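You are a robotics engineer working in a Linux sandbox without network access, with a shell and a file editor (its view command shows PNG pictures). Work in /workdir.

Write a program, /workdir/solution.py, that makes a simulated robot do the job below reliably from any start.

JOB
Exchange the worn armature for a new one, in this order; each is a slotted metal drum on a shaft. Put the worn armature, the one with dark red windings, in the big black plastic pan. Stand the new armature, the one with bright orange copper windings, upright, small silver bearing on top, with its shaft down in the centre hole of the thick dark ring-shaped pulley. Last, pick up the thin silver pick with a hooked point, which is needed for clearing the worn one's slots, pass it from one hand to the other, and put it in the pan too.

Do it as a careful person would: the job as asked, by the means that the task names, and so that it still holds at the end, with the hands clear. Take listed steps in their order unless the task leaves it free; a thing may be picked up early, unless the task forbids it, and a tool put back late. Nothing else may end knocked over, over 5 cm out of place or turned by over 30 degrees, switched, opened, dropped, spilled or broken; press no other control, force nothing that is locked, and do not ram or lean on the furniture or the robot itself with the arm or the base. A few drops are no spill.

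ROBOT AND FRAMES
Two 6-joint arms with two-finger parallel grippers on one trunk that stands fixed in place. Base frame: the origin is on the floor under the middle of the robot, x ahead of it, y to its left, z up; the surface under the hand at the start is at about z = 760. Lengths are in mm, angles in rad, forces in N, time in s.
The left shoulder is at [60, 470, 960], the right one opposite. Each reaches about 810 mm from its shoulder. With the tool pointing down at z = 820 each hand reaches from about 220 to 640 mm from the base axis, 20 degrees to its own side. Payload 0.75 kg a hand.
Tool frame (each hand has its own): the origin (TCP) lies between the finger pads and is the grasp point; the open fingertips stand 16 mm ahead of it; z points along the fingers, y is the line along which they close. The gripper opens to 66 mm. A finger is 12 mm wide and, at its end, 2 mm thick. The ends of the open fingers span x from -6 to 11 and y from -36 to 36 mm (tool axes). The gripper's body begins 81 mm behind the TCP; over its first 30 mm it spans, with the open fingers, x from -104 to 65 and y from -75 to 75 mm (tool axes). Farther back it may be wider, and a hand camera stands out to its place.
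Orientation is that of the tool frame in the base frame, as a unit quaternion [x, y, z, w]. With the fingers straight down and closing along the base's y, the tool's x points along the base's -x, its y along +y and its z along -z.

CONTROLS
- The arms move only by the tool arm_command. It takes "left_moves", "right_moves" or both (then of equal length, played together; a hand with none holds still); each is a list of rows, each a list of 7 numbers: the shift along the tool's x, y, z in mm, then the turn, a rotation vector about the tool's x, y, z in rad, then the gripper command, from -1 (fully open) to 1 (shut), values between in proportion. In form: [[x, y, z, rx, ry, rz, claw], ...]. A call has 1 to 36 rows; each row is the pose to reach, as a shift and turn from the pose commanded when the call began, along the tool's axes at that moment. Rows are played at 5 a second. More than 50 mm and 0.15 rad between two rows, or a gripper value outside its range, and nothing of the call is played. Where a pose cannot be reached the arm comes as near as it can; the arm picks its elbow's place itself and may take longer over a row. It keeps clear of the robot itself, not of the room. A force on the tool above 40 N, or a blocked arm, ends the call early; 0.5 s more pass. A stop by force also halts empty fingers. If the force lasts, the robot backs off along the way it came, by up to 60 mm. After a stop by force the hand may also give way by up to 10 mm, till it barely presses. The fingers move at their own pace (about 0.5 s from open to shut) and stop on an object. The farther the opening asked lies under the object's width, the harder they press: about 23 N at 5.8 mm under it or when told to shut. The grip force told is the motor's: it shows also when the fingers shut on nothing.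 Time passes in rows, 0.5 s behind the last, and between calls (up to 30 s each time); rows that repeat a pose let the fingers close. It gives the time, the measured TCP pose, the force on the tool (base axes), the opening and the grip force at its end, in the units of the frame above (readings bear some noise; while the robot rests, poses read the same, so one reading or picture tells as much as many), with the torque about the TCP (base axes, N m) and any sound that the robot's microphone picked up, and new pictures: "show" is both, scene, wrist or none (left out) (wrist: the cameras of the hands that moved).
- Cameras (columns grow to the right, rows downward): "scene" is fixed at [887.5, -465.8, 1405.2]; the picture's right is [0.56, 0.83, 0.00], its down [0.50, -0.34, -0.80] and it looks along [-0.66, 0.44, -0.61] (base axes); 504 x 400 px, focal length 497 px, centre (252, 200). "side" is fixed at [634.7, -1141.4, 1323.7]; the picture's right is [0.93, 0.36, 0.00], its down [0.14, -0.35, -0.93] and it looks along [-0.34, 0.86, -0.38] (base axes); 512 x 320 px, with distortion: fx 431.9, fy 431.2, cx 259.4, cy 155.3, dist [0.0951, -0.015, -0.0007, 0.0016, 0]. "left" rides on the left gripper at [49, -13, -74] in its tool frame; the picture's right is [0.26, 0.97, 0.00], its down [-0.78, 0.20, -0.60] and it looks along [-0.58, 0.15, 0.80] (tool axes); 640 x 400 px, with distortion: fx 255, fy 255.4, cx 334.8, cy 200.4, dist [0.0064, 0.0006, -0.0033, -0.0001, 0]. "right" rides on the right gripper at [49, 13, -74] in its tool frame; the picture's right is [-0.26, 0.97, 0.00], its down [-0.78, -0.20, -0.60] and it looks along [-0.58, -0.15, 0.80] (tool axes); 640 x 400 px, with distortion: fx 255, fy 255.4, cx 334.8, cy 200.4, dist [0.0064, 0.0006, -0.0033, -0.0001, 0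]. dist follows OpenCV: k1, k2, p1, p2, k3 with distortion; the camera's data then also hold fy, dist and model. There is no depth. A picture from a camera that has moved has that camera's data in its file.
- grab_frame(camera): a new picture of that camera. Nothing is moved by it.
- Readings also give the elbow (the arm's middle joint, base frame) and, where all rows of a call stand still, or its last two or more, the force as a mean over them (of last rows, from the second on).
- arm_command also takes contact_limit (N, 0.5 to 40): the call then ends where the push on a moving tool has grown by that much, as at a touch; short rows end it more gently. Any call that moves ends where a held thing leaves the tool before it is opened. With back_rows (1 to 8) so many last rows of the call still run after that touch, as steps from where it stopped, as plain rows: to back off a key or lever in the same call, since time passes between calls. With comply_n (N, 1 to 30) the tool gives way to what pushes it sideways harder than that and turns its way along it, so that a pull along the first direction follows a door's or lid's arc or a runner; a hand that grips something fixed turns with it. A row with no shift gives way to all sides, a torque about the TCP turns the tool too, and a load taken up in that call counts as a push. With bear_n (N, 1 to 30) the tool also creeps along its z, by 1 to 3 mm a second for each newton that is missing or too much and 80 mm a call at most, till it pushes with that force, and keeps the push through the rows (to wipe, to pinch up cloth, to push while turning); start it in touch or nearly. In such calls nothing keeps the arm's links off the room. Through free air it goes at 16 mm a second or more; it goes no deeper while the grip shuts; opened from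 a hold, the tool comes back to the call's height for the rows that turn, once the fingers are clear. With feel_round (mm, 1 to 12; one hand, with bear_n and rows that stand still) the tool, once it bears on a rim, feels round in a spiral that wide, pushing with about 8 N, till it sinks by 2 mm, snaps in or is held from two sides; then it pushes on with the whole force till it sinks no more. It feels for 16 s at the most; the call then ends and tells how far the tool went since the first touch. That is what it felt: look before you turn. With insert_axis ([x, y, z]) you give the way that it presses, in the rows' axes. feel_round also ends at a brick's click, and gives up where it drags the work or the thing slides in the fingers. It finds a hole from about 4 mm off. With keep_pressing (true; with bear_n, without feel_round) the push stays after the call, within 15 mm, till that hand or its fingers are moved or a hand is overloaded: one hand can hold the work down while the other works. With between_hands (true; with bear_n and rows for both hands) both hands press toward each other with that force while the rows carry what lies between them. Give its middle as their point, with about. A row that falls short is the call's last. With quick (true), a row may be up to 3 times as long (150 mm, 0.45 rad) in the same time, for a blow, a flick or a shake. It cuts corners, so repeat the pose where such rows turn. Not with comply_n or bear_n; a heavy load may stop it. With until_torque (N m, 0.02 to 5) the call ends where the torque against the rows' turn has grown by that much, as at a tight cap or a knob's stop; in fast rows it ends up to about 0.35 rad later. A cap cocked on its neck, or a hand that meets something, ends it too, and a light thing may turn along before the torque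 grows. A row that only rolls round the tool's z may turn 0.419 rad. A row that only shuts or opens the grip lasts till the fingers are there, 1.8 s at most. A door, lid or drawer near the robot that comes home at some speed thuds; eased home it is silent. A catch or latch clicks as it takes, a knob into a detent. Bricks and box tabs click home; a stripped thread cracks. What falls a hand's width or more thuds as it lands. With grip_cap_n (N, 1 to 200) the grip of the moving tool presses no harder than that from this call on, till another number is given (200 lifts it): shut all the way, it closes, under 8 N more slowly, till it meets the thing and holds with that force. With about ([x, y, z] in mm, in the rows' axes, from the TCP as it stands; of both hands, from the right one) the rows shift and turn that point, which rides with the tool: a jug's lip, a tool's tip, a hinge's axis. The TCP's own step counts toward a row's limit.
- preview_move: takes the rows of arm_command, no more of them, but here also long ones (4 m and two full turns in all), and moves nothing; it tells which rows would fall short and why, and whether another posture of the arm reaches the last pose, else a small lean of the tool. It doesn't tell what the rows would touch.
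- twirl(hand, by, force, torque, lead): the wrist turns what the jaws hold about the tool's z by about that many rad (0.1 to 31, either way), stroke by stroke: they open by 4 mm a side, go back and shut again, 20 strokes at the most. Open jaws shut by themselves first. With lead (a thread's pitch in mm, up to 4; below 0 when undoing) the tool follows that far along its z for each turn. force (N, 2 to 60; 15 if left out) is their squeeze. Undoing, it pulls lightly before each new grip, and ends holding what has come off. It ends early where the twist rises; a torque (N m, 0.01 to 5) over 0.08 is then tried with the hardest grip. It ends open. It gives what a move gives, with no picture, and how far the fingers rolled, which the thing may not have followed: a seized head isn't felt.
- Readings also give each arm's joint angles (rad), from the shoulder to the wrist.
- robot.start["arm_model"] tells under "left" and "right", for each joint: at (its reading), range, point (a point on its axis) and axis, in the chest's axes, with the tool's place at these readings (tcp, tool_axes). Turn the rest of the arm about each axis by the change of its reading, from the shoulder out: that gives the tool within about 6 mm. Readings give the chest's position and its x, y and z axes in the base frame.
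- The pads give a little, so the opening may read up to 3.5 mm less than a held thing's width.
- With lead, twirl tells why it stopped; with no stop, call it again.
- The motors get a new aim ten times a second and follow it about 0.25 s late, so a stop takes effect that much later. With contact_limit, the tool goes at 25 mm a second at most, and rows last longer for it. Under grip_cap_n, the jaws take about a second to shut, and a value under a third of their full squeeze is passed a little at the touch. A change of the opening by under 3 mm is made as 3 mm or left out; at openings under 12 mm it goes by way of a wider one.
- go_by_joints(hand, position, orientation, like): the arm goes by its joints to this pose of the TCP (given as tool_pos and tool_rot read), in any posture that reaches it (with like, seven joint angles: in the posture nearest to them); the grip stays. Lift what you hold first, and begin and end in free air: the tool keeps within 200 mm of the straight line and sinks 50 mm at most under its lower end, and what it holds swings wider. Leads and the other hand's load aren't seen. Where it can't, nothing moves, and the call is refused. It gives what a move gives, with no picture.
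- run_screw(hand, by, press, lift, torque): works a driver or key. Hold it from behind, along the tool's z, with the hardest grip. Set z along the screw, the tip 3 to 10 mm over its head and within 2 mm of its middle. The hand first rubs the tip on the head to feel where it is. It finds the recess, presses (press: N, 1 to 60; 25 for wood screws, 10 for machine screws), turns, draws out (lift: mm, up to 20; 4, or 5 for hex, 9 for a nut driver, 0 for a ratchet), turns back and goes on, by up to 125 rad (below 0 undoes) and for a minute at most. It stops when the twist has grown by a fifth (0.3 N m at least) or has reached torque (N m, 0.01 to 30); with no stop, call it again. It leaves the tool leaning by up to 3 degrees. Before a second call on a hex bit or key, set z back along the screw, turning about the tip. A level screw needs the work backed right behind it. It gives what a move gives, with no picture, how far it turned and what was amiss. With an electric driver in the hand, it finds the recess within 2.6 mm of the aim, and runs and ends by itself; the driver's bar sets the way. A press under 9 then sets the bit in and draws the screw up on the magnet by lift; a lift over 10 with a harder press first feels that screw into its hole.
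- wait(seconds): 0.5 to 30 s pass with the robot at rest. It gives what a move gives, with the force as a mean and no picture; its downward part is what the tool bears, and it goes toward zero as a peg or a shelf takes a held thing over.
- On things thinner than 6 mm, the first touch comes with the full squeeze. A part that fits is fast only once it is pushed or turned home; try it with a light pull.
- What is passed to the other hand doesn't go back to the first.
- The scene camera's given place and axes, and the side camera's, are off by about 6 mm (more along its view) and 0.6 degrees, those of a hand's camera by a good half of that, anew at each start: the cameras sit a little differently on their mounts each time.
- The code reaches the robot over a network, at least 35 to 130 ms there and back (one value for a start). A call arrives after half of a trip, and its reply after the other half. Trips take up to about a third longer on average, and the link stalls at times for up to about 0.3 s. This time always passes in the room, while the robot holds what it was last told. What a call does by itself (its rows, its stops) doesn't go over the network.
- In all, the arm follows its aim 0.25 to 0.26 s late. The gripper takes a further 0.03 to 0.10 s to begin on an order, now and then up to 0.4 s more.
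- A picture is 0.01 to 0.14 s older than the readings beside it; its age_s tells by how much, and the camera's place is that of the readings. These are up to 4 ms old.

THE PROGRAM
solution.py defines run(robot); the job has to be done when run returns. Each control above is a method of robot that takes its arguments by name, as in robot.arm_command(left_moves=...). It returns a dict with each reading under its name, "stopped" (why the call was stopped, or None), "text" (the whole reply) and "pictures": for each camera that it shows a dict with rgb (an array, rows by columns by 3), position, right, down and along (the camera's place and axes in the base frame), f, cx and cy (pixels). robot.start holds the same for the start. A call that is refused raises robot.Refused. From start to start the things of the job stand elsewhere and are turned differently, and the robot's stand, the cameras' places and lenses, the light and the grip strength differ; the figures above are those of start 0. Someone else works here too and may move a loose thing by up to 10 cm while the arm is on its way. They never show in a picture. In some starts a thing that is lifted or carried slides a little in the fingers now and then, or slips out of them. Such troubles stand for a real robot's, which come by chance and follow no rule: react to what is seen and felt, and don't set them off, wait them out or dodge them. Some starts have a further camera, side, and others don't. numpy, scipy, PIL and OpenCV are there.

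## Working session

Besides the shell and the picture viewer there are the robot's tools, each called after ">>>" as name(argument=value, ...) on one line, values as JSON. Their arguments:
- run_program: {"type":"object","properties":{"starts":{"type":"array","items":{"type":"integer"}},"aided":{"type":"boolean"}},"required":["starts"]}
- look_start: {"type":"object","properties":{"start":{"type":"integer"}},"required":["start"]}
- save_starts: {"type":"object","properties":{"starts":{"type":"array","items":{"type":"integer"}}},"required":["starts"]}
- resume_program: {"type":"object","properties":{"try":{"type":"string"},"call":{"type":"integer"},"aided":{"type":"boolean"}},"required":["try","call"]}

Start 0 reads:
t: 0.0
left_tool_pos: [334.8, 114.9, 1008.9]
left_tool_rot: [0.0, 1.0, 0.004, -0.004]
left_ft_force: [-0.5, -0.4, 1.1]
left_ft_torque: [-0.02, 0.02, -0.02]
left_finger_gap: 66.0
left_grasp_force: 0.0
left_joint angles: [0.913, 0.323, 0.0, 1.306, 0.0, 1.525, 0.911]
left_elbow: [152.8, 350.0, 1226.0]
right_tool_pos: [312.8, -166.2, 1084.3]
right_tool_rot: [0.0, 1.0, -0.003, -0.004]
right_ft_force: [0.3, 0.6, -0.4]
right_ft_torque: [-0.05, 0.02, -0.04]
right_finger_gap: 66.0
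right_grasp_force: 0.0
right_joint angles: [0.876, 0.134, 0.0, 1.319, 0.002, 1.696, 0.874]
right_elbow: [122.9, -393.9, 1248.9]
chest position: [-0.1, 0.0, 959.9]
chest axes: [[1.0, -0.0002, 0.0], [0.0002, 1.0, 0.0], [0.0, 0.0, 1.0]]
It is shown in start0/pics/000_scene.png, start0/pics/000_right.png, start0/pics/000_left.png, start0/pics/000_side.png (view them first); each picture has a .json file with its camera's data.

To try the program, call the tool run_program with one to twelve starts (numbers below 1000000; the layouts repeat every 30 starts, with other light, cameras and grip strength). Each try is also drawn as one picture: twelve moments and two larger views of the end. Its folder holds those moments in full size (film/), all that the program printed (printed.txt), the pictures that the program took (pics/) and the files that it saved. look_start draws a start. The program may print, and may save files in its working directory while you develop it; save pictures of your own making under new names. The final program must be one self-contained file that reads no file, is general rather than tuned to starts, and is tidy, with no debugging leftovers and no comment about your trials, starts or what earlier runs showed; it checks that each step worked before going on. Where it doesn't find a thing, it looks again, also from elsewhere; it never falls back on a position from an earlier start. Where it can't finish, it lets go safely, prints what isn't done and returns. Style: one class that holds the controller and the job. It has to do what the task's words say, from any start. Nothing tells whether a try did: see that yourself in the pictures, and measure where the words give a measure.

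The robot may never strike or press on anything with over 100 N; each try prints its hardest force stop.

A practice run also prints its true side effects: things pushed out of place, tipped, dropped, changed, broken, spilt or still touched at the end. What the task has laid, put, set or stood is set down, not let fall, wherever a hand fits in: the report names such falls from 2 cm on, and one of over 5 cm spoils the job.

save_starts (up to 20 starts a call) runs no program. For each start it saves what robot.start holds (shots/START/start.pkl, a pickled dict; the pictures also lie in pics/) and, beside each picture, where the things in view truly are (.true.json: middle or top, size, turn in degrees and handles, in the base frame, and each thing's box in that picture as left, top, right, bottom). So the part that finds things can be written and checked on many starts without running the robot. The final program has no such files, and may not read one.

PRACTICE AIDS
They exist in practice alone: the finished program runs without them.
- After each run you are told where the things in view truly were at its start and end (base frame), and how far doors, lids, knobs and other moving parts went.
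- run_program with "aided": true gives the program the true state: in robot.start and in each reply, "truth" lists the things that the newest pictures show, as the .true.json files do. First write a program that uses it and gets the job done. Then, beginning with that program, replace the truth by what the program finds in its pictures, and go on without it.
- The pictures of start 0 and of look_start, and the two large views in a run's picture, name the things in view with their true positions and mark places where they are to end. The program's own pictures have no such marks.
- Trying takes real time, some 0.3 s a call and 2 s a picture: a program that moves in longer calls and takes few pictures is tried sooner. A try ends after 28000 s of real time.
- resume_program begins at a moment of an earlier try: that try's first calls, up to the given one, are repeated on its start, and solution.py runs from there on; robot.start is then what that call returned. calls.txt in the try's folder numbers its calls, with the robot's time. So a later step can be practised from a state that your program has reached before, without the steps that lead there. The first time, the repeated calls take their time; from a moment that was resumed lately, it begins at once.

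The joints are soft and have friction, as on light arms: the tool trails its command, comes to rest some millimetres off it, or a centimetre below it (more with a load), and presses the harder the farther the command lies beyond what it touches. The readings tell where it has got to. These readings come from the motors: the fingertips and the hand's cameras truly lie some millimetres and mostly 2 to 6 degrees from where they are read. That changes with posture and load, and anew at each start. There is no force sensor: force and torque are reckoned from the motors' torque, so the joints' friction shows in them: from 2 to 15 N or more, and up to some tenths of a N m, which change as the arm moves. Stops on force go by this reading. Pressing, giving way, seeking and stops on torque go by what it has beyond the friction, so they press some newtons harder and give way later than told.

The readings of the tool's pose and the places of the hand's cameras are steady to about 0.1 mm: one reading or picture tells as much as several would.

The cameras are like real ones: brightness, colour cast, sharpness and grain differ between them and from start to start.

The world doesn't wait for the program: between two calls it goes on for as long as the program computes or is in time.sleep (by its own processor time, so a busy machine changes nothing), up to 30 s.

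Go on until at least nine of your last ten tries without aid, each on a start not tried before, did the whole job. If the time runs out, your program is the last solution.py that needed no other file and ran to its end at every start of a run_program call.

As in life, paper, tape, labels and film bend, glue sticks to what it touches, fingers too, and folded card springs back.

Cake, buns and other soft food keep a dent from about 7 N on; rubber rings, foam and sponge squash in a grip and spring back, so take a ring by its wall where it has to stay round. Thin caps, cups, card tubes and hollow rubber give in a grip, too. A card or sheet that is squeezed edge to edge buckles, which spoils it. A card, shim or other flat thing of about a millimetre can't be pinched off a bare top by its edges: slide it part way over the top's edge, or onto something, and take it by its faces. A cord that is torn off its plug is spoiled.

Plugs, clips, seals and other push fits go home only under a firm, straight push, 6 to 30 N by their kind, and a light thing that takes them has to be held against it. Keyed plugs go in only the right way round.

```bash
cd /workdir; ls -laR . | head -60; for f in start0/pics/*.json; do echo $f; cat $f; echo; done; nproc; free -g; python3 -c "import numpy, scipy, cv2, PIL, sys; print(sys.version, numpy.__version__, scipy.__version__, cv2.__version__, PIL.__version__)"; pip list 2>/dev/null
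```

```text
.:
total 16
drwxr-xr-x  4 agent agent 4096 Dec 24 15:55 .
drwxr-xr-x 22 root  root  4096 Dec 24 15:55 ..
drwxr-xr-x  2 agent agent 4096 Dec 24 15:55 pics
drwxr-xr-x  3 agent agent 4096 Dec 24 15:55 start0

./pics:
total 8
drwxr-xr-x 2 agent agent 4096 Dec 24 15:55 .
drwxr-xr-x 4 agent agent 4096 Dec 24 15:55 ..

./start0:
total 12
drwxr-xr-x 3 agent agent 4096 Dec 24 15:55 .
drwxr-xr-x 4 agent agent 4096 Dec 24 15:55 ..
drwxr-xr-x 2 agent agent 4096 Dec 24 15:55 pics

./start0/pics:
total 1276
drwxr-xr-x 2 agent agent   4096 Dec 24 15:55 .
drwxr-xr-x 3 agent agent   4096 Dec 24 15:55 ..
-rw-r--r-- 1 agent agent    274 Jan  1  1970 000_left.json
-rw-r--r-- 1 agent agent 372856 Jan  1  1970 000_left.png
-rw-r--r-- 1 agent agent    277 Jan  1  1970 000_right.json
-rw-r--r-- 1 agent agent 335953 Jan  1  1970 000_right.png
-rw-r--r-- 1 agent agent    196 Jan  1  1970 000_scene.json
-rw-r--r-- 1 agent agent 322839 Jan  1  1970 000_scene.png
-rw-r--r-- 1 agent agent    274 Jan  1  1970 000_side.json
-rw-r--r-- 1 agent agent 240802 Jan  1  1970 000_side.png
start0/pics/000_left.json
{"position": [285.9, 101.8, 1083.3], "right": [-0.256, 0.9666, 0.0114], "down": [0.7806, 0.1996, 0.5923], "along": [0.5703, 0.1605, -0.8057], "f": 255.0, "cx": 334.8, "cy": 200.4, "fy": 255.4, "dist": [0.0064, 0.0006, -0.0033, -0.0001, 0], "model": "radial", "age_s": 0.025}
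start0/pics/000_right.json
{"position": [264.6, -152.7, 1159.5], "right": [0.2543, 0.9671, -0.0085], "down": [0.7806, -0.1999, 0.5923], "along": [0.571, -0.1572, -0.8057], "f": 255.0, "cx": 334.8, "cy": 200.4, "fy": 255.4, "dist": [0.0064, 0.0006, -0.0033, -0.0001, 0], "model": "radial", "age_s": 0.034}
start0/pics/000_scene.json
{"position": [887.5, -465.8, 1405.2], "right": [0.5577, 0.8301, 0.0], "down": [0.5028, -0.3378, -0.7957], "along": [-0.6605, 0.4437, -0.6057], "f": 497.2, "cx": 252.0, "cy": 200.0, "age_s": 0.041}
start0/pics/000_side.json
{"position": [634.7, -1141.4, 1323.7], "right": [0.9316, 0.3635, 0.0], "down": [0.1363, -0.3495, -0.927], "along": [-0.3369, 0.8636, -0.3751], "f": 431.9, "cx": 259.4, "cy": 155.3, "fy": 431.2, "dist": [0.0951, -0.015, -0.0007, 0.0016, 0], "model": "radial", "age_s": 0.026}
2
               total        used        free      shared  buff/cache   available
Mem:               3           0           3           0           0           3
Swap:              0           0           0
3.13.15 (main, Aug  5 2026, 12:25:43) [GCC 15.3.0] 2.3.5 1.16.1 4.12.0 12.3.0
```

View /workdir/start0/pics/000_scene.png

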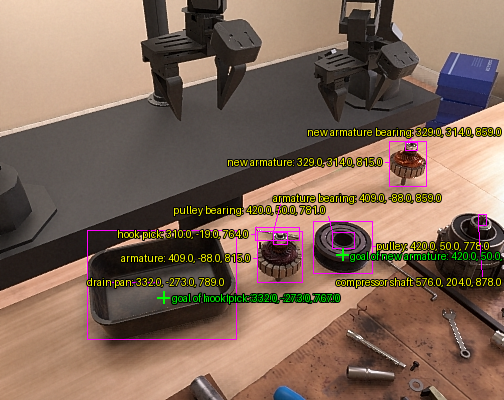

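View /workdir/start0/pics/000_right.png

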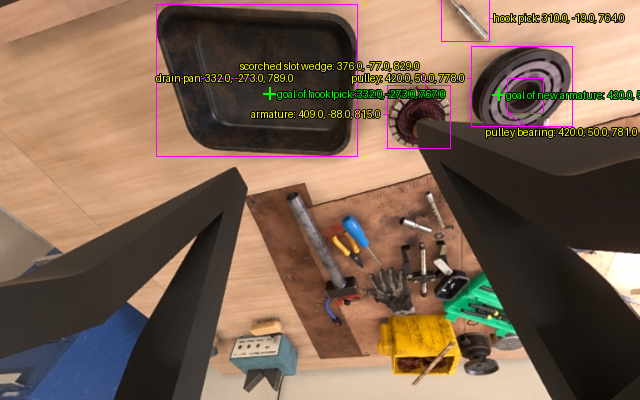

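View /workdir/start0/pics/000_left.png

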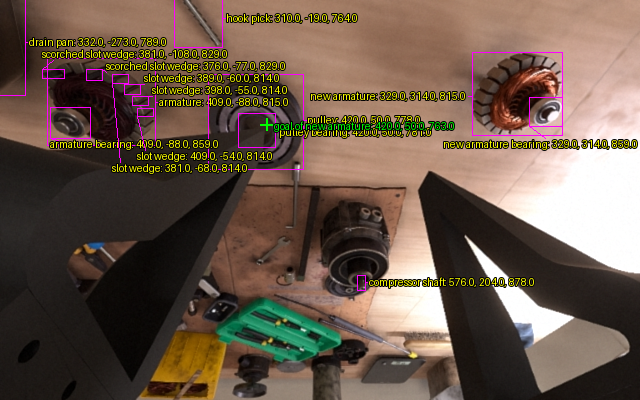

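View /workdir/start0/pics/000_side.png

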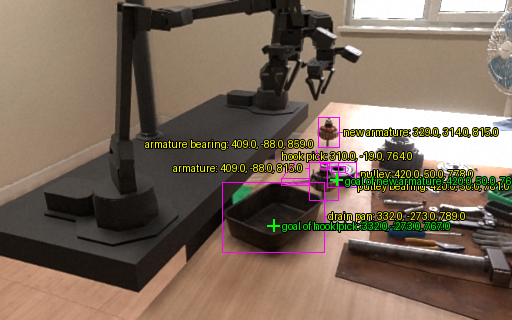

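>>> save_starts(starts=[0,1,2,3,4,5,6,7,8,9,10,11,12,13,14,15,16,17,18,19])

```text
shots/0: start.pkl, pics/000_scene.true.json, pics/000_right.true.json, pics/000_left.true.json, pics/000_side.true.json
shots/1: start.pkl, pics/000_scene.true.json, pics/000_right.true.json, pics/000_left.true.json, pics/000_side.true.json
shots/2: start.pkl, pics/000_scene.true.json, pics/000_right.true.json, pics/000_left.true.json, pics/000_side.true.json
shots/3: start.pkl, pics/000_scene.true.json, pics/000_right.true.json, pics/000_left.true.json, pics/000_side.true.json
shots/4: start.pkl, pics/000_scene.true.json, pics/000_right.true.json, pics/000_left.true.json, pics/000_side.true.json
shots/5: start.pkl, pics/000_scene.true.json, pics/000_right.true.json, pics/000_left.true.json, pics/000_side.true.json
shots/6: start.pkl, pics/000_scene.true.json, pics/000_right.true.json, pics/000_left.true.json, pics/000_side.true.json
shots/7: start.pkl, pics/000_scene.true.json, pics/000_right.true.json, pics/000_left.true.json, pics/000_side.true.json
shots/8: start.pkl, pics/000_scene.true.json, pics/000_right.true.json, pics/000_left.true.json, pics/000_side.true.json
shots/9: start.pkl, pics/000_scene.true.json, pics/000_right.true.json, pics/000_left.true.json, pics/000_side.true.json
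shots/10: start.pkl, pics/000_scene.true.json, pics/000_right.true.json, pics/000_left.true.json, pics/000_side.true.json
shots/11: start.pkl, pics/000_scene.true.json, pics/000_right.true.json, pics/000_left.true.json, pics/000_side.true.json
shots/12: start.pkl, pics/000_scene.true.json, pics/000_right.true.json, pics/000_left.true.json, pics/000_side.true.json
shots/13: start.pkl, pics/000_scene.true.json, pics/000_right.true.json, pics/000_left.true.json, pics/000_side.true.json
shots/14: start.pkl, pics/000_scene.true.json, pics/000_right.true.json, pics/000_left.true.json, pics/000_side.true.json
shots/15: start.pkl, pics/000_scene.true.json, pics/000_right.true.json, pics/000_left.true.json, pics/000_side.true.json
shots/16: start.pkl, pics/000_scene.true.json, pics/000_right.true.json, pics/000_left.true.json, pics/000_side.true.json
shots/17: start.pkl, pics/000_scene.true.json, pics/000_right.true.json, pics/000_left.true.json, pics/000_side.true.json
shots/18: start.pkl, pics/000_scene.true.json, pics/000_right.true.json, pics/000_left.true.json, pics/000_side.true.json
shots/19: start.pkl, pics/000_scene.true.json, pics/000_right.true.json, pics/000_left.true.json, pics/000_side.true.json
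```

```bash
cd /workdir; ls shots/0 shots/0/pics; cat shots/0/pics/000_scene.true.json; echo; cat shots/0/pics/000_left.true.json; echo; python3 -c "
import pickle, numpy as np
d=pickle.load(open('shots/0/start.pkl','rb'))
def show(d,ind=0):
    for k,v in d.items():
        if isinstance(v,dict): print(' '*ind,k); show(v,ind+2)
        elif isinstance(v,np.ndarray) and v.size>20: print(' '*ind,k,v.shape,v.dtype)
        else: print(' '*ind,k,repr(v))
show(d)
"
```

```text
shots/0:
pics
start.pkl

shots/0/pics:
000_left.json
000_left.png
000_left.true.json
000_right.json
000_right.png
000_right.true.json
000_scene.json
000_scene.png
000_scene.true.json
000_side.json
000_side.png
000_side.true.json
{"time_s": 0.0, "things": [{"name": "armature", "centre": [409.0, -88.0, 815.0], "size": [76.0, 76.0, 110.0], "yaw": 0.0, "tilt": 0, "foot_top_z": [760.0, 870.0], "box": [257, 231, 302, 282]}, {"name": "drain pan", "centre": [332.0, -273.0, 789.0], "size": [220.0, 160.0, 58.0], "yaw": 74.0, "tilt": 0, "foot_top_z": [760.0, 818.0], "box": [87, 230, 236, 339]}, {"name": "new armature", "centre": [329.0, 314.0, 815.0], "size": [76.0, 76.0, 110.0], "yaw": -54.0, "tilt": 0, "foot_top_z": [760.0, 870.0], "box": [389, 141, 426, 186]}, {"name": "pulley bore", "top": [420.0, 50.0, 763.0], "size": [35.0, 35.0], "yaw": -90.0}, {"name": "hook pick", "centre": [310.0, -19.0, 764.0], "size": [89.0, 16.0, 9.0], "yaw": 41.0, "tilt": 0, "foot_top_z": [760.0, 769.0], "box": [255, 227, 299, 240]}, {"name": "new armature bearing", "centre": [329.0, 314.0, 859.0], "moves": "turns", "axis": [0.0, 0.0, 1.0], "pivot": [329.0, 314.0, 859.0], "now": -0.0, "shut_open": [0.0, 360.0], "box": [405, 142, 417, 150]}, {"name": "pulley", "centre": [420.0, 50.0, 778.0], "size": [104.0, 104.0, 36.0], "yaw": -90.0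, "tilt": 0, "foot_top_z": [760.0, 796.0], "box": [313, 221, 372, 273]}, {"name": "pulley bearing", "centre": [420.0, 50.0, 781.0], "moves": "turns", "axis": [0.0, 0.0, 1.0], "pivot": [420.0, 50.0, 780.0], "now": -0.0, "shut_open": [0.0, 360.0], "box": [332, 232, 354, 248]}, {"name": "armature bearing", "centre": [409.0, -88.0, 859.0], "moves": "turns", "axis": [0.0, 0.0, 1.0], "pivot": [409.0, -88.0, 859.0], "now": -0.0, "shut_open": [0.0, 360.0], "box": [273, 232, 287, 244]}, {"name": "slot wedge", "centre": [398.0, -55.0, 814.0], "size": [3.0, 4.0, 20.0], "yaw": 0.0, "tilt": 0, "foot_top_z": [804.0, 824.0]}, {"name": "scorched slot wedge", "centre": [376.0, -77.0, 829.0], "size": [4.0, 3.0, 20.0], "yaw": 0.0, "tilt": 0, "foot_top_z": [819.0, 839.0]}, {"name": "slot wedge", "centre": [389.0, -60.0, 814.0], "size": [4.0, 4.0, 20.0], "yaw": 0.0, "tilt": 0, "foot_top_z": [804.0, 824.0]}, {"name": "slot wedge", "centre": [409.0, -54.0, 814.0], "size": [2.0, 4.0, 20.0], "yaw": 0.0, "tilt": 0, "foot_top_z": [804.0, 824.0]}, {"name": "scorched slot wedge", "centre": [381.0, -108.0, 829.0], "size": [4.0, 4.0, 20.0], "yaw": 0.0, "tilt": 0, "foot_top_z": [819.0, 839.0]}, {"name": "slot wedge", "centre": [381.0, -68.0, 814.0], "size": [4.0, 4.0, 20.0], "yaw": 0.0, "tilt": 0, "foot_top_z": [804.0, 824.0]}, {"name": "compressor shaft", "centre": [576.0, 204.0, 878.0], "moves": "turns", "axis": [0.0, 0.0, 1.0], "pivot": [576.0, 204.0, 875.0], "now": -0.0, "shut_open": [0.0, 360.0], "box": [478, 214, 486, 225]}]}
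{"time_s": 0.0, "things": [{"name": "armature", "centre": [409.0, -88.0, 815.0], "size": [76.0, 76.0, 110.0], "yaw": 0.0, "tilt": 0, "foot_top_z": [760.0, 870.0], "box": [47, 58, 155, 145]}, {"name": "drain pan", "centre": [332.0, -273.0, 789.0], "size": [220.0, 160.0, 58.0], "yaw": 74.0, "tilt": 0, "foot_top_z": [760.0, 818.0], "box": [-7, -14, 25, 95]}, {"name": "new armature", "centre": [329.0, 314.0, 815.0], "size": [76.0, 76.0, 110.0], "yaw": -54.0, "tilt": 0, "foot_top_z": [760.0, 870.0], "box": [472, 52, 562, 135]}, {"name": "pulley bore", "top": [420.0, 50.0, 763.0], "size": [35.0, 35.0], "yaw": -90.0}, {"name": "hook pick", "centre": [310.0, -19.0, 764.0], "size": [89.0, 16.0, 9.0], "yaw": 41.0, "tilt": 0, "foot_top_z": [760.0, 769.0], "box": [174, -10, 222, 47]}, {"name": "new armature bearing", "centre": [329.0, 314.0, 859.0], "moves": "turns", "axis": [0.0, 0.0, 1.0], "pivot": [329.0, 314.0, 859.0], "now": -0.0, "shut_open": [0.0, 360.0], "box": [529, 97, 562, 126]}, {"name": "pulley", "centre": [420.0, 50.0, 778.0], "size": [104.0, 104.0, 36.0], "yaw": -90.0, "tilt": 0, "foot_top_z": [760.0, 796.0], "box": [208, 74, 303, 169]}, {"name": "pulley bearing", "centre": [420.0, 50.0, 781.0], "moves": "turns", "axis": [0.0, 0.0, 1.0], "pivot": [420.0, 50.0, 780.0], "now": -0.0, "shut_open": [0.0, 360.0], "box": [238, 113, 275, 147]}, {"name": "armature bearing", "centre": [409.0, -88.0, 859.0], "moves": "turns", "axis": [0.0, 0.0, 1.0], "pivot": [409.0, -88.0, 859.0], "now": -0.0, "shut_open": [0.0, 360.0], "box": [50, 107, 90, 138]}, {"name": "slot wedge", "centre": [398.0, -55.0, 814.0], "size": [3.0, 4.0, 20.0], "yaw": 0.0, "tilt": 0, "foot_top_z": [804.0, 824.0], "box": [132, 96, 148, 105]}, {"name": "scorched slot wedge", "centre": [376.0, -77.0, 829.0], "size":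 [4.0, 3.0, 20.0], "yaw": 0.0, "tilt": 0, "foot_top_z": [819.0, 839.0], "box": [86, 69, 102, 80]}, {"name": "slot wedge", "centre": [389.0, -60.0, 814.0], "size": [4.0, 4.0, 20.0], "yaw": 0.0, "tilt": 0, "foot_top_z": [804.0, 824.0], "box": [124, 84, 140, 94]}, {"name": "slot wedge", "centre": [409.0, -54.0, 814.0], "size": [2.0, 4.0, 20.0], "yaw": 0.0, "tilt": 0, "foot_top_z": [804.0, 824.0], "box": [137, 108, 153, 116]}, {"name": "scorched slot wedge", "centre": [381.0, -108.0, 829.0], "size": [4.0, 4.0, 20.0], "yaw": 0.0, "tilt": 0, "foot_top_z": [819.0, 839.0], "box": [42, 69, 64, 78]}, {"name": "slot wedge", "centre": [381.0, -68.0, 814.0], "size": [4.0, 4.0, 20.0], "yaw": 0.0, "tilt": 0, "foot_top_z": [804.0, 824.0], "box": [112, 74, 128, 83]}, {"name": "compressor shaft", "centre": [576.0, 204.0, 878.0], "moves": "turns", "axis": [0.0, 0.0, 1.0], "pivot": [576.0, 204.0, 875.0], "now": -0.0, "shut_open": [0.0, 360.0], "box": [357, 275, 365, 290]}]}
 stopped None
 text 't: 0.0\nleft_tool_pos: [334.8, 114.9, 1008.9]\nleft_tool_rot: [0.0, 1.0, 0.004, -0.004]\nleft_ft_force: [-0.5, -0.4, 1.1]\nleft_ft_torque: [-0.02, 0.02, -0.02]\nleft_finger_gap: 66.0\nleft_grasp_force: 0.0\nleft_joint angles: [0.913, 0.323, 0.0, 1.306, 0.0, 1.525, 0.911]\nleft_elbow: [152.8, 350.0, 1226.0]\nright_tool_pos: [312.8, -166.2, 1084.3]\nright_tool_rot: [0.0, 1.0, -0.003, -0.004]\nright_ft_force: [0.3, 0.6, -0.4]\nright_ft_torque: [-0.05, 0.02, -0.04]\nright_finger_gap: 66.0\nright_grasp_force: 0.0\nright_joint angles: [0.876, 0.134, 0.0, 1.319, 0.002, 1.696, 0.874]\nright_elbow: [122.9, -393.9, 1248.9]\nchest position: [-0.1, 0.0, 959.9]\nchest axes: [[1.0, -0.0002, 0.0], [0.0002, 1.0, 0.0], [0.0, 0.0, 1.0]]'
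 t 0.0
 left_tool_pos [334.8, 114.9, 1008.9]
 left_tool_rot [0.0, 1.0, 0.004, -0.004]
 left_ft_force [-0.5, -0.4, 1.1]
 left_ft_torque [-0.02, 0.02, -0.02]
 left_finger_gap 66.0
 left_grasp_force 0.0
 left_joint angles [0.913, 0.323, 0.0, 1.306, 0.0, 1.525, 0.911]
 left_elbow [152.8, 350.0, 1226.0]
 right_tool_pos [312.8, -166.2, 1084.3]
 right_tool_rot [0.0, 1.0, -0.003, -0.004]
 right_ft_force [0.3, 0.6, -0.4]
 right_ft_torque [-0.05, 0.02, -0.04]
 right_finger_gap 66.0
 right_grasp_force 0.0
 right_joint angles [0.876, 0.134, 0.0, 1.319, 0.002, 1.696, 0.874]
 right_elbow [122.9, -393.9, 1248.9]
 chest position [-0.1, 0.0, 959.9]
 chest axes [[1.0, -0.0002, 0.0], [0.0002, 1.0, 0.0], [0.0, 0.0, 1.0]]
 pictures
   scene
     position array([ 887.5, -465.8, 1405.2])
     right array([0.5577, 0.8301, 0.    ])
     down array([ 0.5028, -0.3378, -0.7957])
     along array([-0.6605,  0.4437, -0.6057])
     f 497.2
     cx 252.0
     cy 200.0
     age_s 0.041
     rgb (400, 504, 3) uint8
   right
     position array([ 264.6, -152.7, 1159.5])
     right array([ 0.2543,  0.9671, -0.0085])
     down array([ 0.7806, -0.1999,  0.5923])
     along array([ 0.571 , -0.1572, -0.8057])
     f 255.0
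     cx 334.8
     cy 200.4
     fy 255.4
     dist array([ 0.0064,  0.0006, -0.0033, -0.0001,  0.    ])
     model 'radial'
     age_s 0.034
     rgb (400, 640, 3) uint8
   left
     position array([ 285.9,  101.8, 1083.3])
     right array([-0.256 ,  0.9666,  0.0114])
     down array([0.7806, 0.1996, 0.5923])
     along array([ 0.5703,  0.1605, -0.8057])
     f 255.0
     cx 334.8
     cy 200.4
     fy 255.4
     dist array([ 0.0064,  0.0006, -0.0033, -0.0001,  0.    ])
     model 'radial'
     age_s 0.025
     rgb (400, 640, 3) uint8
   side
     position array([  634.7, -1141.4,  1323.7])
     right array([0.9316, 0.3635, 0.    ])
     down array([ 0.1363, -0.3495, -0.927 ])
     along array([-0.3369,  0.8636, -0.3751])
     f 431.9
     cx 259.4
     cy 155.3
     fy 431.2
     dist array([ 0.0951, -0.015 , -0.0007,  0.0016,  0.    ])
     model 'radial'
     age_s 0.026
     rgb (320, 512, 3) uint8
 arm_model
   left
     at [0.91193, 0.32271, 0.0, 1.30481, 0.00052, 1.52612, 0.91054]
     range [[-3.05433, 3.05433], [-1.81514, 1.22173], [0.0, 0.0], [0.03491, 3.10669], [-3.05433, 3.05433], [-1.8326, 2.19911], [-3.05433, 3.05433]]
     point [[60.0, 470.0, -48.0], [60.0, 470.0, 0.0], [60.0, 470.0, 0.0], [152.8, 350.1, 265.6], [275.1, 192.2, 254.3], [336.2, 113.3, 248.6], [335.4, 114.2, 143.9]]
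     axis [[0.0, 0.0, -1.0], [0.7907, 0.6122, 0.0], [0.0, 0.0, 0.0], [0.7907, 0.6122, 0.0], [-0.6112, 0.7894, 0.0567], [0.7907, 0.6122, -0.0006], [0.0079, -0.0092, 0.9999]]
     slides [False, False, False, False, False, False, False]
     tcp [334.7, 115.1, 48.9]
     tool_axes [[-1.0, 0.0006, 0.0071], [0.0006, 1.0, 0.0092], [-0.0071, 0.0092, -0.9999]]
   right
     at [0.87581, 0.13456, 0.0, 1.32017, 0.00122, 1.69698, 0.87424]
     range [[-3.05433, 3.05433], [-1.81514, 1.22173], [0.0, 0.0], [0.03491, 3.10669], [-3.05433, 3.05433], [-1.8326, 2.19911], [-3.05433, 3.05433]]
     point [[60.0, -470.0, -48.1], [60.0, -470.0, 0.0], [60.0, -470.0, 0.0], [123.6, -393.8, 289.3], [250.8, -241.2, 312.5], [314.4, -164.9, 324.1], [313.6, -165.6, 219.3]]
     axis [[0.0, 0.0, 1.0], [-0.7681, 0.6404, 0.0], [0.0, 0.0, 0.0], [-0.7681, 0.6404, 0.0], [0.6361, 0.7629, 0.1158], [-0.7682, 0.6403, 0.0013], [-0.0074, -0.0069, -0.9999]]
     slides [False, False, False, False, False, False, False]
     tcp [313.0, -166.3, 124.3]
     tool_axes [[-1.0, -0.001, 0.0066], [-0.001, 1.0, -0.0069], [-0.0066, -0.0069, -1.0]]
```

>>> save_starts(starts=[20,21,22,23,24,25,26,27,28,29,30,31,32,33,34,35,36,37,38,39])

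```text
shots/20: start.pkl, pics/000_scene.true.json, pics/000_right.true.json, pics/000_left.true.json, pics/000_side.true.json
shots/21: start.pkl, pics/000_scene.true.json, pics/000_right.true.json, pics/000_left.true.json, pics/000_side.true.json
shots/22: start.pkl, pics/000_scene.true.json, pics/000_right.true.json, pics/000_left.true.json, pics/000_side.true.json
shots/23: start.pkl, pics/000_scene.true.json, pics/000_right.true.json, pics/000_left.true.json, pics/000_side.true.json
shots/24: start.pkl, pics/000_scene.true.json, pics/000_right.true.json, pics/000_left.true.json, pics/000_side.true.json
shots/25: start.pkl, pics/000_scene.true.json, pics/000_right.true.json, pics/000_left.true.json, pics/000_side.true.json
shots/26: start.pkl, pics/000_scene.true.json, pics/000_right.true.json, pics/000_left.true.json, pics/000_side.true.json
shots/27: start.pkl, pics/000_scene.true.json, pics/000_right.true.json, pics/000_left.true.json, pics/000_side.true.json
shots/28: start.pkl, pics/000_scene.true.json, pics/000_right.true.json, pics/000_left.true.json, pics/000_side.true.json
shots/29: start.pkl, pics/000_scene.true.json, pics/000_right.true.json, pics/000_left.true.json, pics/000_side.true.json
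shots/30: start.pkl, pics/000_scene.true.json, pics/000_right.true.json, pics/000_left.true.json, pics/000_side.true.json
shots/31: start.pkl, pics/000_scene.true.json, pics/000_right.true.json, pics/000_left.true.json, pics/000_side.true.json
shots/32: start.pkl, pics/000_scene.true.json, pics/000_right.true.json, pics/000_left.true.json, pics/000_side.true.json
shots/33: start.pkl, pics/000_scene.true.json, pics/000_right.true.json, pics/000_left.true.json, pics/000_side.true.json
shots/34: start.pkl, pics/000_scene.true.json, pics/000_right.true.json, pics/000_left.true.json, pics/000_side.true.json
shots/35: start.pkl, pics/000_scene.true.json, pics/000_right.true.json, pics/000_left.true.json, pics/000_side.true.json
shots/36: start.pkl, pics/000_scene.true.json, pics/000_right.true.json, pics/000_left.true.json, pics/000_side.true.json
shots/37: start.pkl, pics/000_scene.true.json, pics/000_right.true.json, pics/000_left.true.json, pics/000_side.true.json
shots/38: start.pkl, pics/000_scene.true.json, pics/000_right.true.json, pics/000_left.true.json, pics/000_side.true.json
shots/39: start.pkl, pics/000_scene.true.json, pics/000_right.true.json, pics/000_left.true.json, pics/000_side.true.json
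```

```bash
cd /workdir; mkdir -p dev view; cat > dev/common.py <<'E'
import pickle, json, numpy as np, cv2, glob, os
def load(s):
    d=pickle.load(open(f'/workdir/shots/{s}/start.pkl','rb'))
    T={}
    for f in glob.glob(f'/workdir/shots/{s}/pics/*.true.json'):
        for t in json.load(open(f))['things']:
            T.setdefault(t['name'],t)
    return d,T
def save(name,rgb): cv2.imwrite(f'/workdir/view/{name}.png',rgb[:,:,::-1])
def grid(ims,n):
    h=max(i.shape[0] for i in ims); w=max(i.shape[1] for i in ims)
    rows=(len(ims)+n-1)//n
    G=np.zeros((rows*h,n*w,3),np.uint8)
    for k,i in enumerate(ims): G[k//n*h:k//n*h+i.shape[0],k%n*w:k%n*w+i.shape[1]]=i
    return G
E
cd dev; python3 -c "
from common import *
for s in range(20):
    d,T=load(s)
    print(s,[ (n[:7],[int(x) for x in T[n]['centre']],T[n]['yaw']) for n in ['armature','new armature','pulley','drain pan','hook pick'] if n in T], 'side' in d['pictures'])
    print('    ',d['left_tool_pos'],d['right_tool_pos'],d['chest position'],d['chest axes'][0],d['pictures']['scene']['position'],d['pictures']['scene']['f'],d['pictures']['scene']['rgb'].shape, sorted(set(T)-{'armature','new armature','pulley','drain pan','hook pick','slot wedge','scorched slot wedge','pulley bore','pulley bearing','armature bearing','new armature bearing'}))
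"
```

```text
0 [('armatur', [409, -88, 815], 0.0), ('new arm', [329, 314, 815], -54.0), ('pulley', [420, 50, 778], -90.0), ('drain p', [332, -273, 789], 74.0), ('hook pi', [310, -19, 764], 41.0)] True
     [334.8, 114.9, 1008.9] [312.8, -166.2, 1084.3] [-0.1, 0.0, 959.9] [1.0, -0.0002, 0.0] [ 887.5 -465.8 1405.2] 497.2 (400, 504, 3) ['compressor shaft']
1 [('armatur', [423, -33, 815], 0.0), ('new arm', [357, 238, 815], -99.0), ('pulley', [420, 100, 778], -90.0), ('drain p', [287, -233, 789], -100.0), ('hook pi', [295, -32, 764], -128.0)] True
     [378.2, 178.9, 1008.1] [317.7, -157.1, 1063.3] [-0.1, 0.0, 960.1] [1.0, 0.0, 0.0] [ 767.6   75.5 1580.4] 490.9 (400, 504, 3) ['compressor shaft']
2 [('armatur', [438, -172, 815], 28.0), ('new arm', [337, 91, 815], 83.0), ('pulley', [470, -50, 778], -90.0), ('drain p', [374, -364, 789], -12.0), ('hook pi', [331, -94, 764], -139.0)] True
     [351.5, 45.4, 1007.3] [339.2, -336.5, 1084.0] [0.1, -0.0, 960.0] [1.0, 0.0, 0.0] [ 980.9  109.5 1380.8] 478.8 (400, 504, 3) ['compressor shaft']
3 [('armatur', [503, -97, 815], 54.0), ('new arm', [366, 290, 815], -51.0), ('pulley', [470, 50, 778], -90.0), ('drain p', [408, -324, 789], 149.0), ('hook pi', [318, 79, 764], -71.0)] True
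     [325.9, 139.0, 1008.8] [377.5, -178.7, 1009.2] [0.0, -0.2, 960.0] [1.0, -0.0002, 0.0] [ 971.3  -82.8 1613.7] 466.0 (400, 504, 3) ['compressor', 'compressor shaft', 'extension bar', 'screwdriver', 'socket wrench']
4 [('armatur', [437, -55, 815], 2.0), ('new arm', [361, 243, 815], 6.0), ('pulley', [420, 100, 778], -90.0), ('drain p', [344, -217, 789], 16.0), ('hook pi', [250, 6, 764], -94.0)] True
     [321.5, 148.6, 1009.0] [319.7, -152.3, 1067.0] [-0.0, 0.0, 960.0] [1.0, 0.0, 0.0] [ 835.2 -311.9 1504.5] 491.9 (400, 504, 3) ['compressor shaft', 'socket wrench']
5 [('armatur', [428, -242, 815], -179.0), ('new arm', [414, 25, 815], -8.0), ('pulley', [420, -100, 778], -90.0), ('drain p', [339, -415, 789], -153.0), ('hook pi', [291, -86, 764], 153.0)] True
     [289.4, -15.3, 1007.3] [393.3, -424.7, 1100.1] [-0.1, -0.1, 960.1] [1.0, 0.0, 0.0] [ 707.8  178.1 1589.7] 501.5 (400, 504, 3) ['compressor', 'compressor shaft', 'socket wrench']
6 [('armatur', [409, -60, 815], -78.0), ('new arm', [419, 224, 815], 125.0), ('pulley', [470, 50, 778], -90.0), ('drain p', [424, -275, 789], 117.0), ('hook pi', [289, -85, 764], 156.0)] True
     [270.9, 105.2, 1074.2] [318.1, -155.4, 1055.0] [-0.1, -0.0, 960.0] [1.0, -0.0002, 0.0] [ 983.3 -147.8 1540.6] 515.7 (400, 504, 3) ['compressor', 'compressor shaft', 'socket wrench']
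7 [('armatur', [382, -10, 815], -101.0), ('new arm', [435, 275, 815], -32.0), ('pulley', [420, 100, 778], -90.0), ('drain p', [342, -192, 789], 23.0), ('hook pi', [265, 29, 764], -166.0)] True
     [309.6, 173.6, 1108.5] [339.7, -98.6, 1008.1] [0.1, -0.0, 960.1] [1.0, 0.0, 0.0] [ 768.8 -141.  1628.9] 526.6 (400, 504, 3) ['compressor shaft', 'extension bar', 'screwdriver']
8 [('armatur', [510, -165, 815], 4.0), ('new arm', [393, 147, 815], 131.0), ('pulley', [470, -50, 778], -90.0), ('drain p', [469, -396, 789], 91.0), ('hook pi', [327, -40, 764], -19.0)] True
     [344.4, 83.6, 1030.7] [365.0, -316.9, 1093.9] [0.1, 0.0, 960.0] [1.0, -0.0002, 0.0] [1108.1 -658.5 1778.7] 549.5 (400, 504, 3) ['compressor', 'compressor shaft', 'socket wrench']
9 [('armatur', [371, -228, 815], 169.0), ('new arm', [459, 141, 815], 134.0), ('pulley', [470, -50, 778], -90.0), ('drain p', [350, -419, 789], 12.0), ('hook pi', [287, 19, 764], -103.0)] True
     [353.8, 9.5, 1006.2] [399.8, -323.5, 1046.0] [0.1, -0.1, 960.0] [1.0, 0.0, 0.0] [ 857.6 -142.5 1634. ] 480.4 (400, 504, 3) ['compressor shaft']
10 [('armatur', [488, -74, 815], -1.0), ('new arm', [368, 288, 815], 104.0), ('pulley', [470, 50, 778], -90.0), ('drain p', [369, -271, 789], 79.0), ('hook pi', [342, -58, 764], 167.0)] True
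     [325.3, 140.8, 1048.8] [323.8, -721.9, 1071.4] [-0.1, -0.1, 960.0] [1.0, -0.0002, 0.0] [ 882.   -84.6 1762.8] 363.0 (400, 504, 3) ['cold chisel', 'compressor', 'compressor shaft', 'socket wrench']
11 [('armatur', [297, -144, 815], -5.0), ('new arm', [359, 141, 815], -46.0), ('pulley', [420, 0, 778], -90.0), ('drain p', [320, -358, 789], -119.0), ('hook pi', [254, -65, 764], -2.0)] True
     [352.3, 36.2, 1007.2] [311.6, -279.4, 1085.1] [-0.2, 0.1, 959.9] [1.0, -0.0002, 0.0] [ 842.7 -419.2 1528.3] 481.4 (400, 504, 3) ['cold chisel', 'compressor', 'compressor shaft', 'extension bar', 'socket wrench', 'wire scrap']
12 [('armatur', [451, -177, 815], -169.0), ('new arm', [305, 43, 815], 121.0), ('pulley', [470, -50, 778], -90.0), ('drain p', [424, -385, 789], 8.0), ('hook pi', [332, -90, 764], -147.0)] True
     [289.3, 28.0, 1076.1] [314.6, -275.7, 1120.3] [-0.0, 0.1, 960.0] [1.0, -0.0002, 0.0] [1016.1 -171.1 1433.5] 549.5 (400, 504, 3) ['compressor', 'compressor shaft', 'socket wrench']
13 [('armatur', [487, -147, 815], 0.0), ('new arm', [402, 180, 815], 28.0), ('pulley', [470, 50, 778], -90.0), ('drain p', [335, -202, 789], 90.0), ('hook pi', [341, -29, 764], -56.0)] True
     [323.7, 143.3, 1008.6] [321.6, -148.1, 1032.4] [0.1, 0.1, 959.9] [1.0, -0.0002, 0.0] [ 784.4   11.7 1557.9] 491.7 (400, 504, 3) ['cold chisel', 'compressor', 'compressor shaft', 'extension bar', 'screwdriver', 'socket wrench']
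14 [('armatur', [320, -9, 815], 175.0), ('new arm', [317, 284, 815], 37.0), ('pulley', [420, 100, 778], -90.0), ('drain p', [340, -237, 789], -100.0), ('hook pi', [253, 73, 764], -85.0)] True
     [315.1, 162.6, 1083.6] [340.1, -98.5, 1008.7] [0.0, -0.1, 960.1] [1.0, 0.0, 0.0] [ 964.1 -270.3 1372.6] 546.5 (400, 504, 3) ['compressor shaft', 'extension bar']
15 [('armatur', [346, -116, 815], -27.0), ('new arm', [390, 263, 815], 169.0), ('pulley', [420, 0, 778], -90.0), ('drain p', [322, -325, 789], 46.0), ('hook pi', [273, 85, 764], -80.0)] True
     [278.1, 82.8, 1057.7] [304.9, -181.0, 1100.6] [-0.2, -0.0, 960.2] [1.0, -0.0002, 0.0] [ 930.1   12.1 1550.6] 443.1 (400, 504, 3) ['cold chisel', 'compressor', 'compressor shaft', 'socket wrench']
16 [('armatur', [473, -97, 815], -83.0), ('new arm', [408, 276, 815], -86.0), ('pulley', [470, 50, 778], -90.0), ('drain p', [414, -271, 789], 1.0), ('hook pi', [388, 37, 764], -100.0)] True
     [328.2, 133.2, 1040.2] [265.3, -117.5, 1079.7] [-0.3, 0.1, 960.0] [1.0, 0.0, 0.0] [ 942.5 -572.3 1837.8] 549.5 (400, 504, 3) ['cold chisel', 'compressor', 'compressor shaft', 'socket wrench']
17 [('armatur', [423, -33, 815], -174.0), ('new arm', [271, 190, 815], -12.0), ('pulley', [420, 100, 778], -90.0), ('drain p', [360, -277, 789], 143.0), ('hook pi', [317, 5, 764], -62.0)] True
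     [326.3, 138.4, 1047.8] [314.0, -164.3, 1040.6] [0.1, 0.0, 959.9] [1.0, 0.0, 0.0] [ 798.1 -268.1 1613.1] 445.2 (400, 504, 3) ['cold chisel', 'compressor', 'compressor shaft', 'screwdriver', 'socket wrench']
18 [('armatur', [355, -118, 815], -46.0), ('new arm', [344, 191, 815], -70.0), ('pulley', [420, 0, 778], -90.0), ('drain p', [351, -369, 789], -59.0), ('hook pi', [302, 59, 764], 134.0)] True
     [338.0, 105.6, 1008.1] [311.0, -169.2, 1063.3] [-0.1, -0.0, 960.1] [1.0, -0.0002, 0.0] [1212.6    3.  1763.6] 549.5 (400, 504, 3) ['compressor shaft']
19 [('armatur', [399, -72, 815], 4.0), ('new arm', [393, 308, 815], -45.0), ('pulley', [470, 50, 778], -90.0), ('drain p', [395, -332, 789], 2.0), ('hook pi', [321, -38, 764], -72.0)] True
     [326.1, 138.5, 1042.0] [371.9, -191.4, 1008.7] [-0.2, 0.0, 960.0] [1.0, -0.0002, 0.0] [ 792.7 -357.8 1648.2] 480.3 (400, 504, 3) []
```

```bash
cd /workdir/dev; python3 -c "
from common import *
for s in range(20,40):
    d,T=load(s)
    print(s,[ (n[:7],[int(x) for x in T[n]['centre']],T[n]['yaw']) for n in ['armature','new armature','pulley','drain pan','hook pick'] if n in T], 'side' in d['pictures'])
    print('    ',d['left_tool_pos'],d['right_tool_pos'],d['pictures']['scene']['position'],d['pictures']['scene']['f'],d['pictures']['scene']['rgb'].shape,d['pictures']['left']['f'],d['pictures']['left']['cx'],d['pictures']['left']['dist'])
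for k in range(4):
    save(f'scenes{k}',grid([load(s)[0]['pictures']['scene']['rgb'] for s in range(k*9,k*9+9)],3))
"
```

```text
20 [('armatur', [437, -227, 815], -2.0), ('new arm', [415, 152, 815], -37.0), ('pulley', [420, -100, 778], -90.0), ('drain p', [342, -442, 789], 111.0), ('hook pi', [262, -28, 764], 162.0)] True
     [350.4, 52.5, 1006.6] [398.2, -351.5, 1045.3] [ 921.  -643.9 1397.9] 508.9 (400, 504, 3) 255.0 334.8 [ 0.0064  0.0006 -0.0033 -0.0001  0.    ]
21 [('armatur', [481, -170, 815], -82.0), ('new arm', [373, 116, 815], 61.0), ('pulley', [470, -50, 778], -90.0), ('drain p', [380, -351, 789], -16.0), ('hook pi', [315, -105, 764], -77.0)] True
     [349.9, 55.4, 1007.9] [415.2, -397.5, 1058.0] [ 920.8 -362.1 1507.3] 514.9 (400, 504, 3) 255.0 334.8 [ 0.0064  0.0006 -0.0033 -0.0001  0.    ]
22 [('armatur', [423, -95, 815], -83.0), ('new arm', [348, 270, 815], -144.0), ('pulley', [470, 50, 778], -90.0), ('drain p', [433, -303, 789], -66.0), ('hook pi', [367, 39, 764], -73.0)] True
     [332.5, 122.4, 1031.1] [367.7, -199.1, 1042.4] [ 960.4 -340.4 1540.4] 514.5 (400, 504, 3) 255.0 334.8 [ 0.0064  0.0006 -0.0033 -0.0001  0.    ]
23 [('armatur', [483, -107, 815], -8.0), ('new arm', [359, 193, 815], -82.0), ('pulley', [470, 50, 778], -90.0), ('drain p', [445, -319, 789], -74.0), ('hook pi', [295, -71, 764], -101.0)] True
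     [331.3, 126.2, 1008.3] [420.6, -254.2, 1009.3] [ 864.9   22.  1638.8] 484.5 (400, 504, 3) 255.0 334.8 [ 0.0064  0.0006 -0.0033 -0.0001  0.    ]
24 [('armatur', [403, -87, 815], 90.0), ('new arm', [420, 209, 815], -96.0), ('pulley', [420, 50, 778], -90.0), ('drain p', [349, -284, 789], 10.0), ('hook pi', [289, -73, 764], -167.0)] True
     [278.8, 80.4, 1073.8] [411.3, -271.3, 1038.5] [ 991.6   40.7 1395.4] 491.4 (400, 504, 3) 255.0 334.8 [ 0.0064  0.0006 -0.0033 -0.0001  0.    ]
25 [('armatur', [436, -72, 815], -73.0), ('new arm', [362, 274, 815], 146.0), ('pulley', [470, 50, 778], -90.0), ('drain p', [337, -262, 789], 102.0), ('hook pi', [292, 49, 764], 0.0)] True
     [261.6, 126.8, 1079.5] [330.1, -129.2, 1043.1] [ 985.5  459.  1812.1] 549.5 (400, 504, 3) 255.0 334.8 [ 0.0064  0.0006 -0.0033 -0.0001  0.    ]
26 [('armatur', [482, -172, 815], 161.0), ('new arm', [373, 55, 815], -4.0), ('pulley', [470, -50, 778], -90.0), ('drain p', [385, -441, 789], -111.0), ('hook pi', [362, -105, 764], -75.0)] True
     [289.7, -6.1, 1006.9] [438.4, -395.8, 1050.9] [ 897.8 -245.2 1609.9] 517.6 (400, 504, 3) 255.0 334.8 [ 0.0064  0.0006 -0.0033 -0.0001  0.    ]
27 [('armatur', [462, -15, 815], -66.0), ('new arm', [343, 302, 815], -128.0), ('pulley', [420, 100, 778], -90.0), ('drain p', [356, -277, 789], 30.0), ('hook pi', [267, -29, 764], 112.0)] True
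     [314.4, 164.3, 1073.0] [338.7, -102.2, 1035.3] [ 987.7  -74.9 1523.8] 474.4 (400, 504, 3) 255.0 334.8 [ 0.0064  0.0006 -0.0033 -0.0001  0.    ]
28 [('armatur', [433, -61, 815], -83.0), ('new arm', [385, 322, 815], -53.0), ('pulley', [470, 50, 778], -90.0), ('drain p', [369, -245, 789], 73.0), ('hook pi', [323, 189, 764], 156.0)] True
     [360.0, 213.5, 1009.4] [344.1, -82.5, 1033.9] [ 837.2  -17.1 1659. ] 482.6 (400, 504, 3) 255.0 334.8 [ 0.0064  0.0006 -0.0033 -0.0001  0.    ]
29 [('armatur', [445, -27, 815], 172.0), ('new arm', [358, 375, 815], 5.0), ('pulley', [420, 100, 778], -90.0), ('drain p', [329, -294, 789], -55.0), ('hook pi', [315, 102, 764], -100.0)] True
     [347.5, 234.0, 1088.6] [342.1, -92.4, 1030.0] [ 985.5  -53.7 1556.3] 427.8 (400, 504, 3) 255.0 334.8 [ 0.0064  0.0006 -0.0033 -0.0001  0.    ]
30 [('armatur', [409, -88, 815], 0.0), ('new arm', [329, 314, 815], -54.0), ('pulley', [420, 50, 778], -90.0), ('drain p', [332, -273, 789], 74.0), ('hook pi', [310, -19, 764], 41.0)] True
     [312.1, 167.6, 1057.7] [336.7, -108.4, 1008.3] [ 893.5  129.  1568.5] 463.3 (400, 504, 3) 255.0 334.8 [ 0.0064  0.0006 -0.0033 -0.0001  0.    ]
31 [('armatur', [423, -33, 815], 0.0), ('new arm', [357, 238, 815], -99.0), ('pulley', [420, 100, 778], -90.0), ('drain p', [287, -233, 789], -100.0), ('hook pi', [295, -32, 764], -128.0)] True
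     [323.5, 144.3, 1008.6] [338.7, -103.6, 1008.1] [ 750.7   18.2 1601.6] 514.4 (400, 504, 3) 255.0 334.8 [ 0.0064  0.0006 -0.0033 -0.0001  0.    ]
32 [('armatur', [438, -172, 815], 28.0), ('new arm', [337, 91, 815], 83.0), ('pulley', [470, -50, 778], -90.0), ('drain p', [374, -364, 789], -12.0), ('hook pi', [331, -94, 764], -139.0)] True
     [353.1, 29.7, 1006.7] [413.2, -394.5, 1074.2] [1110.3 -803.1 1538.9] 549.5 (400, 504, 3) 255.0 334.8 [ 0.0064  0.0006 -0.0033 -0.0001  0.    ]
33 [('armatur', [503, -97, 815], 54.0), ('new arm', [366, 290, 815], -51.0), ('pulley', [470, 50, 778], -90.0), ('drain p', [408, -324, 789], 149.0), ('hook pi', [318, 79, 764], -71.0)] True
     [330.6, 127.4, 1008.5] [323.9, -141.9, 1009.5] [ 938.6 -679.5 1875. ] 543.1 (400, 504, 3) 255.0 334.8 [ 0.0064  0.0006 -0.0033 -0.0001  0.    ]
34 [('armatur', [437, -55, 815], 2.0), ('new arm', [361, 243, 815], 6.0), ('pulley', [420, 100, 778], -90.0), ('drain p', [344, -217, 789], 16.0), ('hook pi', [250, 6, 764], -94.0)] True
     [331.3, 125.3, 1008.6] [334.6, -115.3, 1007.7] [ 744.6  456.4 1456.4] 502.2 (400, 504, 3) 255.0 334.8 [ 0.0064  0.0006 -0.0033 -0.0001  0.    ]
35 [('armatur', [428, -242, 815], -179.0), ('new arm', [414, 25, 815], -8.0), ('pulley', [420, -100, 778], -90.0), ('drain p', [339, -415, 789], -153.0), ('hook pi', [291, -86, 764], 153.0)] True
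     [288.8, -28.8, 1007.2] [428.6, -394.5, 1032.0] [ 857.  -232.5 1589.2] 530.1 (400, 504, 3) 255.0 334.8 [ 0.0064  0.0006 -0.0033 -0.0001  0.    ]
36 [('armatur', [409, -60, 815], -78.0), ('new arm', [419, 224, 815], 125.0), ('pulley', [470, 50, 778], -90.0), ('drain p', [424, -275, 789], 117.0), ('hook pi', [289, -85, 764], 156.0)] True
     [271.8, 102.3, 1060.9] [305.8, -179.0, 1072.6] [ 926.1 -381.4 1519.8] 465.6 (400, 504, 3) 255.0 334.8 [ 0.0064  0.0006 -0.0033 -0.0001  0.    ]
37 [('armatur', [382, -10, 815], -101.0), ('new arm', [435, 275, 815], -32.0), ('pulley', [420, 100, 778], -90.0), ('drain p', [342, -192, 789], 23.0), ('hook pi', [265, 29, 764], -166.0)] True
     [307.9, 176.8, 1110.1] [342.4, -90.5, 1044.0] [ 864.9  401.5 1920.7] 549.5 (400, 504, 3) 255.0 334.8 [ 0.0064  0.0006 -0.0033 -0.0001  0.    ]
38 [('armatur', [510, -165, 815], 4.0), ('new arm', [393, 147, 815], 131.0), ('pulley', [470, -50, 778], -90.0), ('drain p', [469, -396, 789], 91.0), ('hook pi', [327, -40, 764], -19.0)] True
     [346.3, 74.6, 1007.4] [352.3, -225.7, 1059.2] [1248.9 -567.  2248.9] 549.5 (400, 504, 3) 255.0 334.8 [ 0.0064  0.0006 -0.0033 -0.0001  0.    ]
39 [('armatur', [371, -228, 815], 169.0), ('new arm', [459, 141, 815], 134.0), ('pulley', [470, -50, 778], -90.0), ('drain p', [350, -419, 789], 12.0), ('hook pi', [287, 19, 764], -103.0)] True
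     [287.2, 40.1, 1075.3] [325.8, -313.5, 1131.7] [ 905.5 -261.9 1583.2] 488.6 (400, 504, 3) 255.0 334.8 [ 0.0064  0.0006 -0.0033 -0.0001  0.    ]
```

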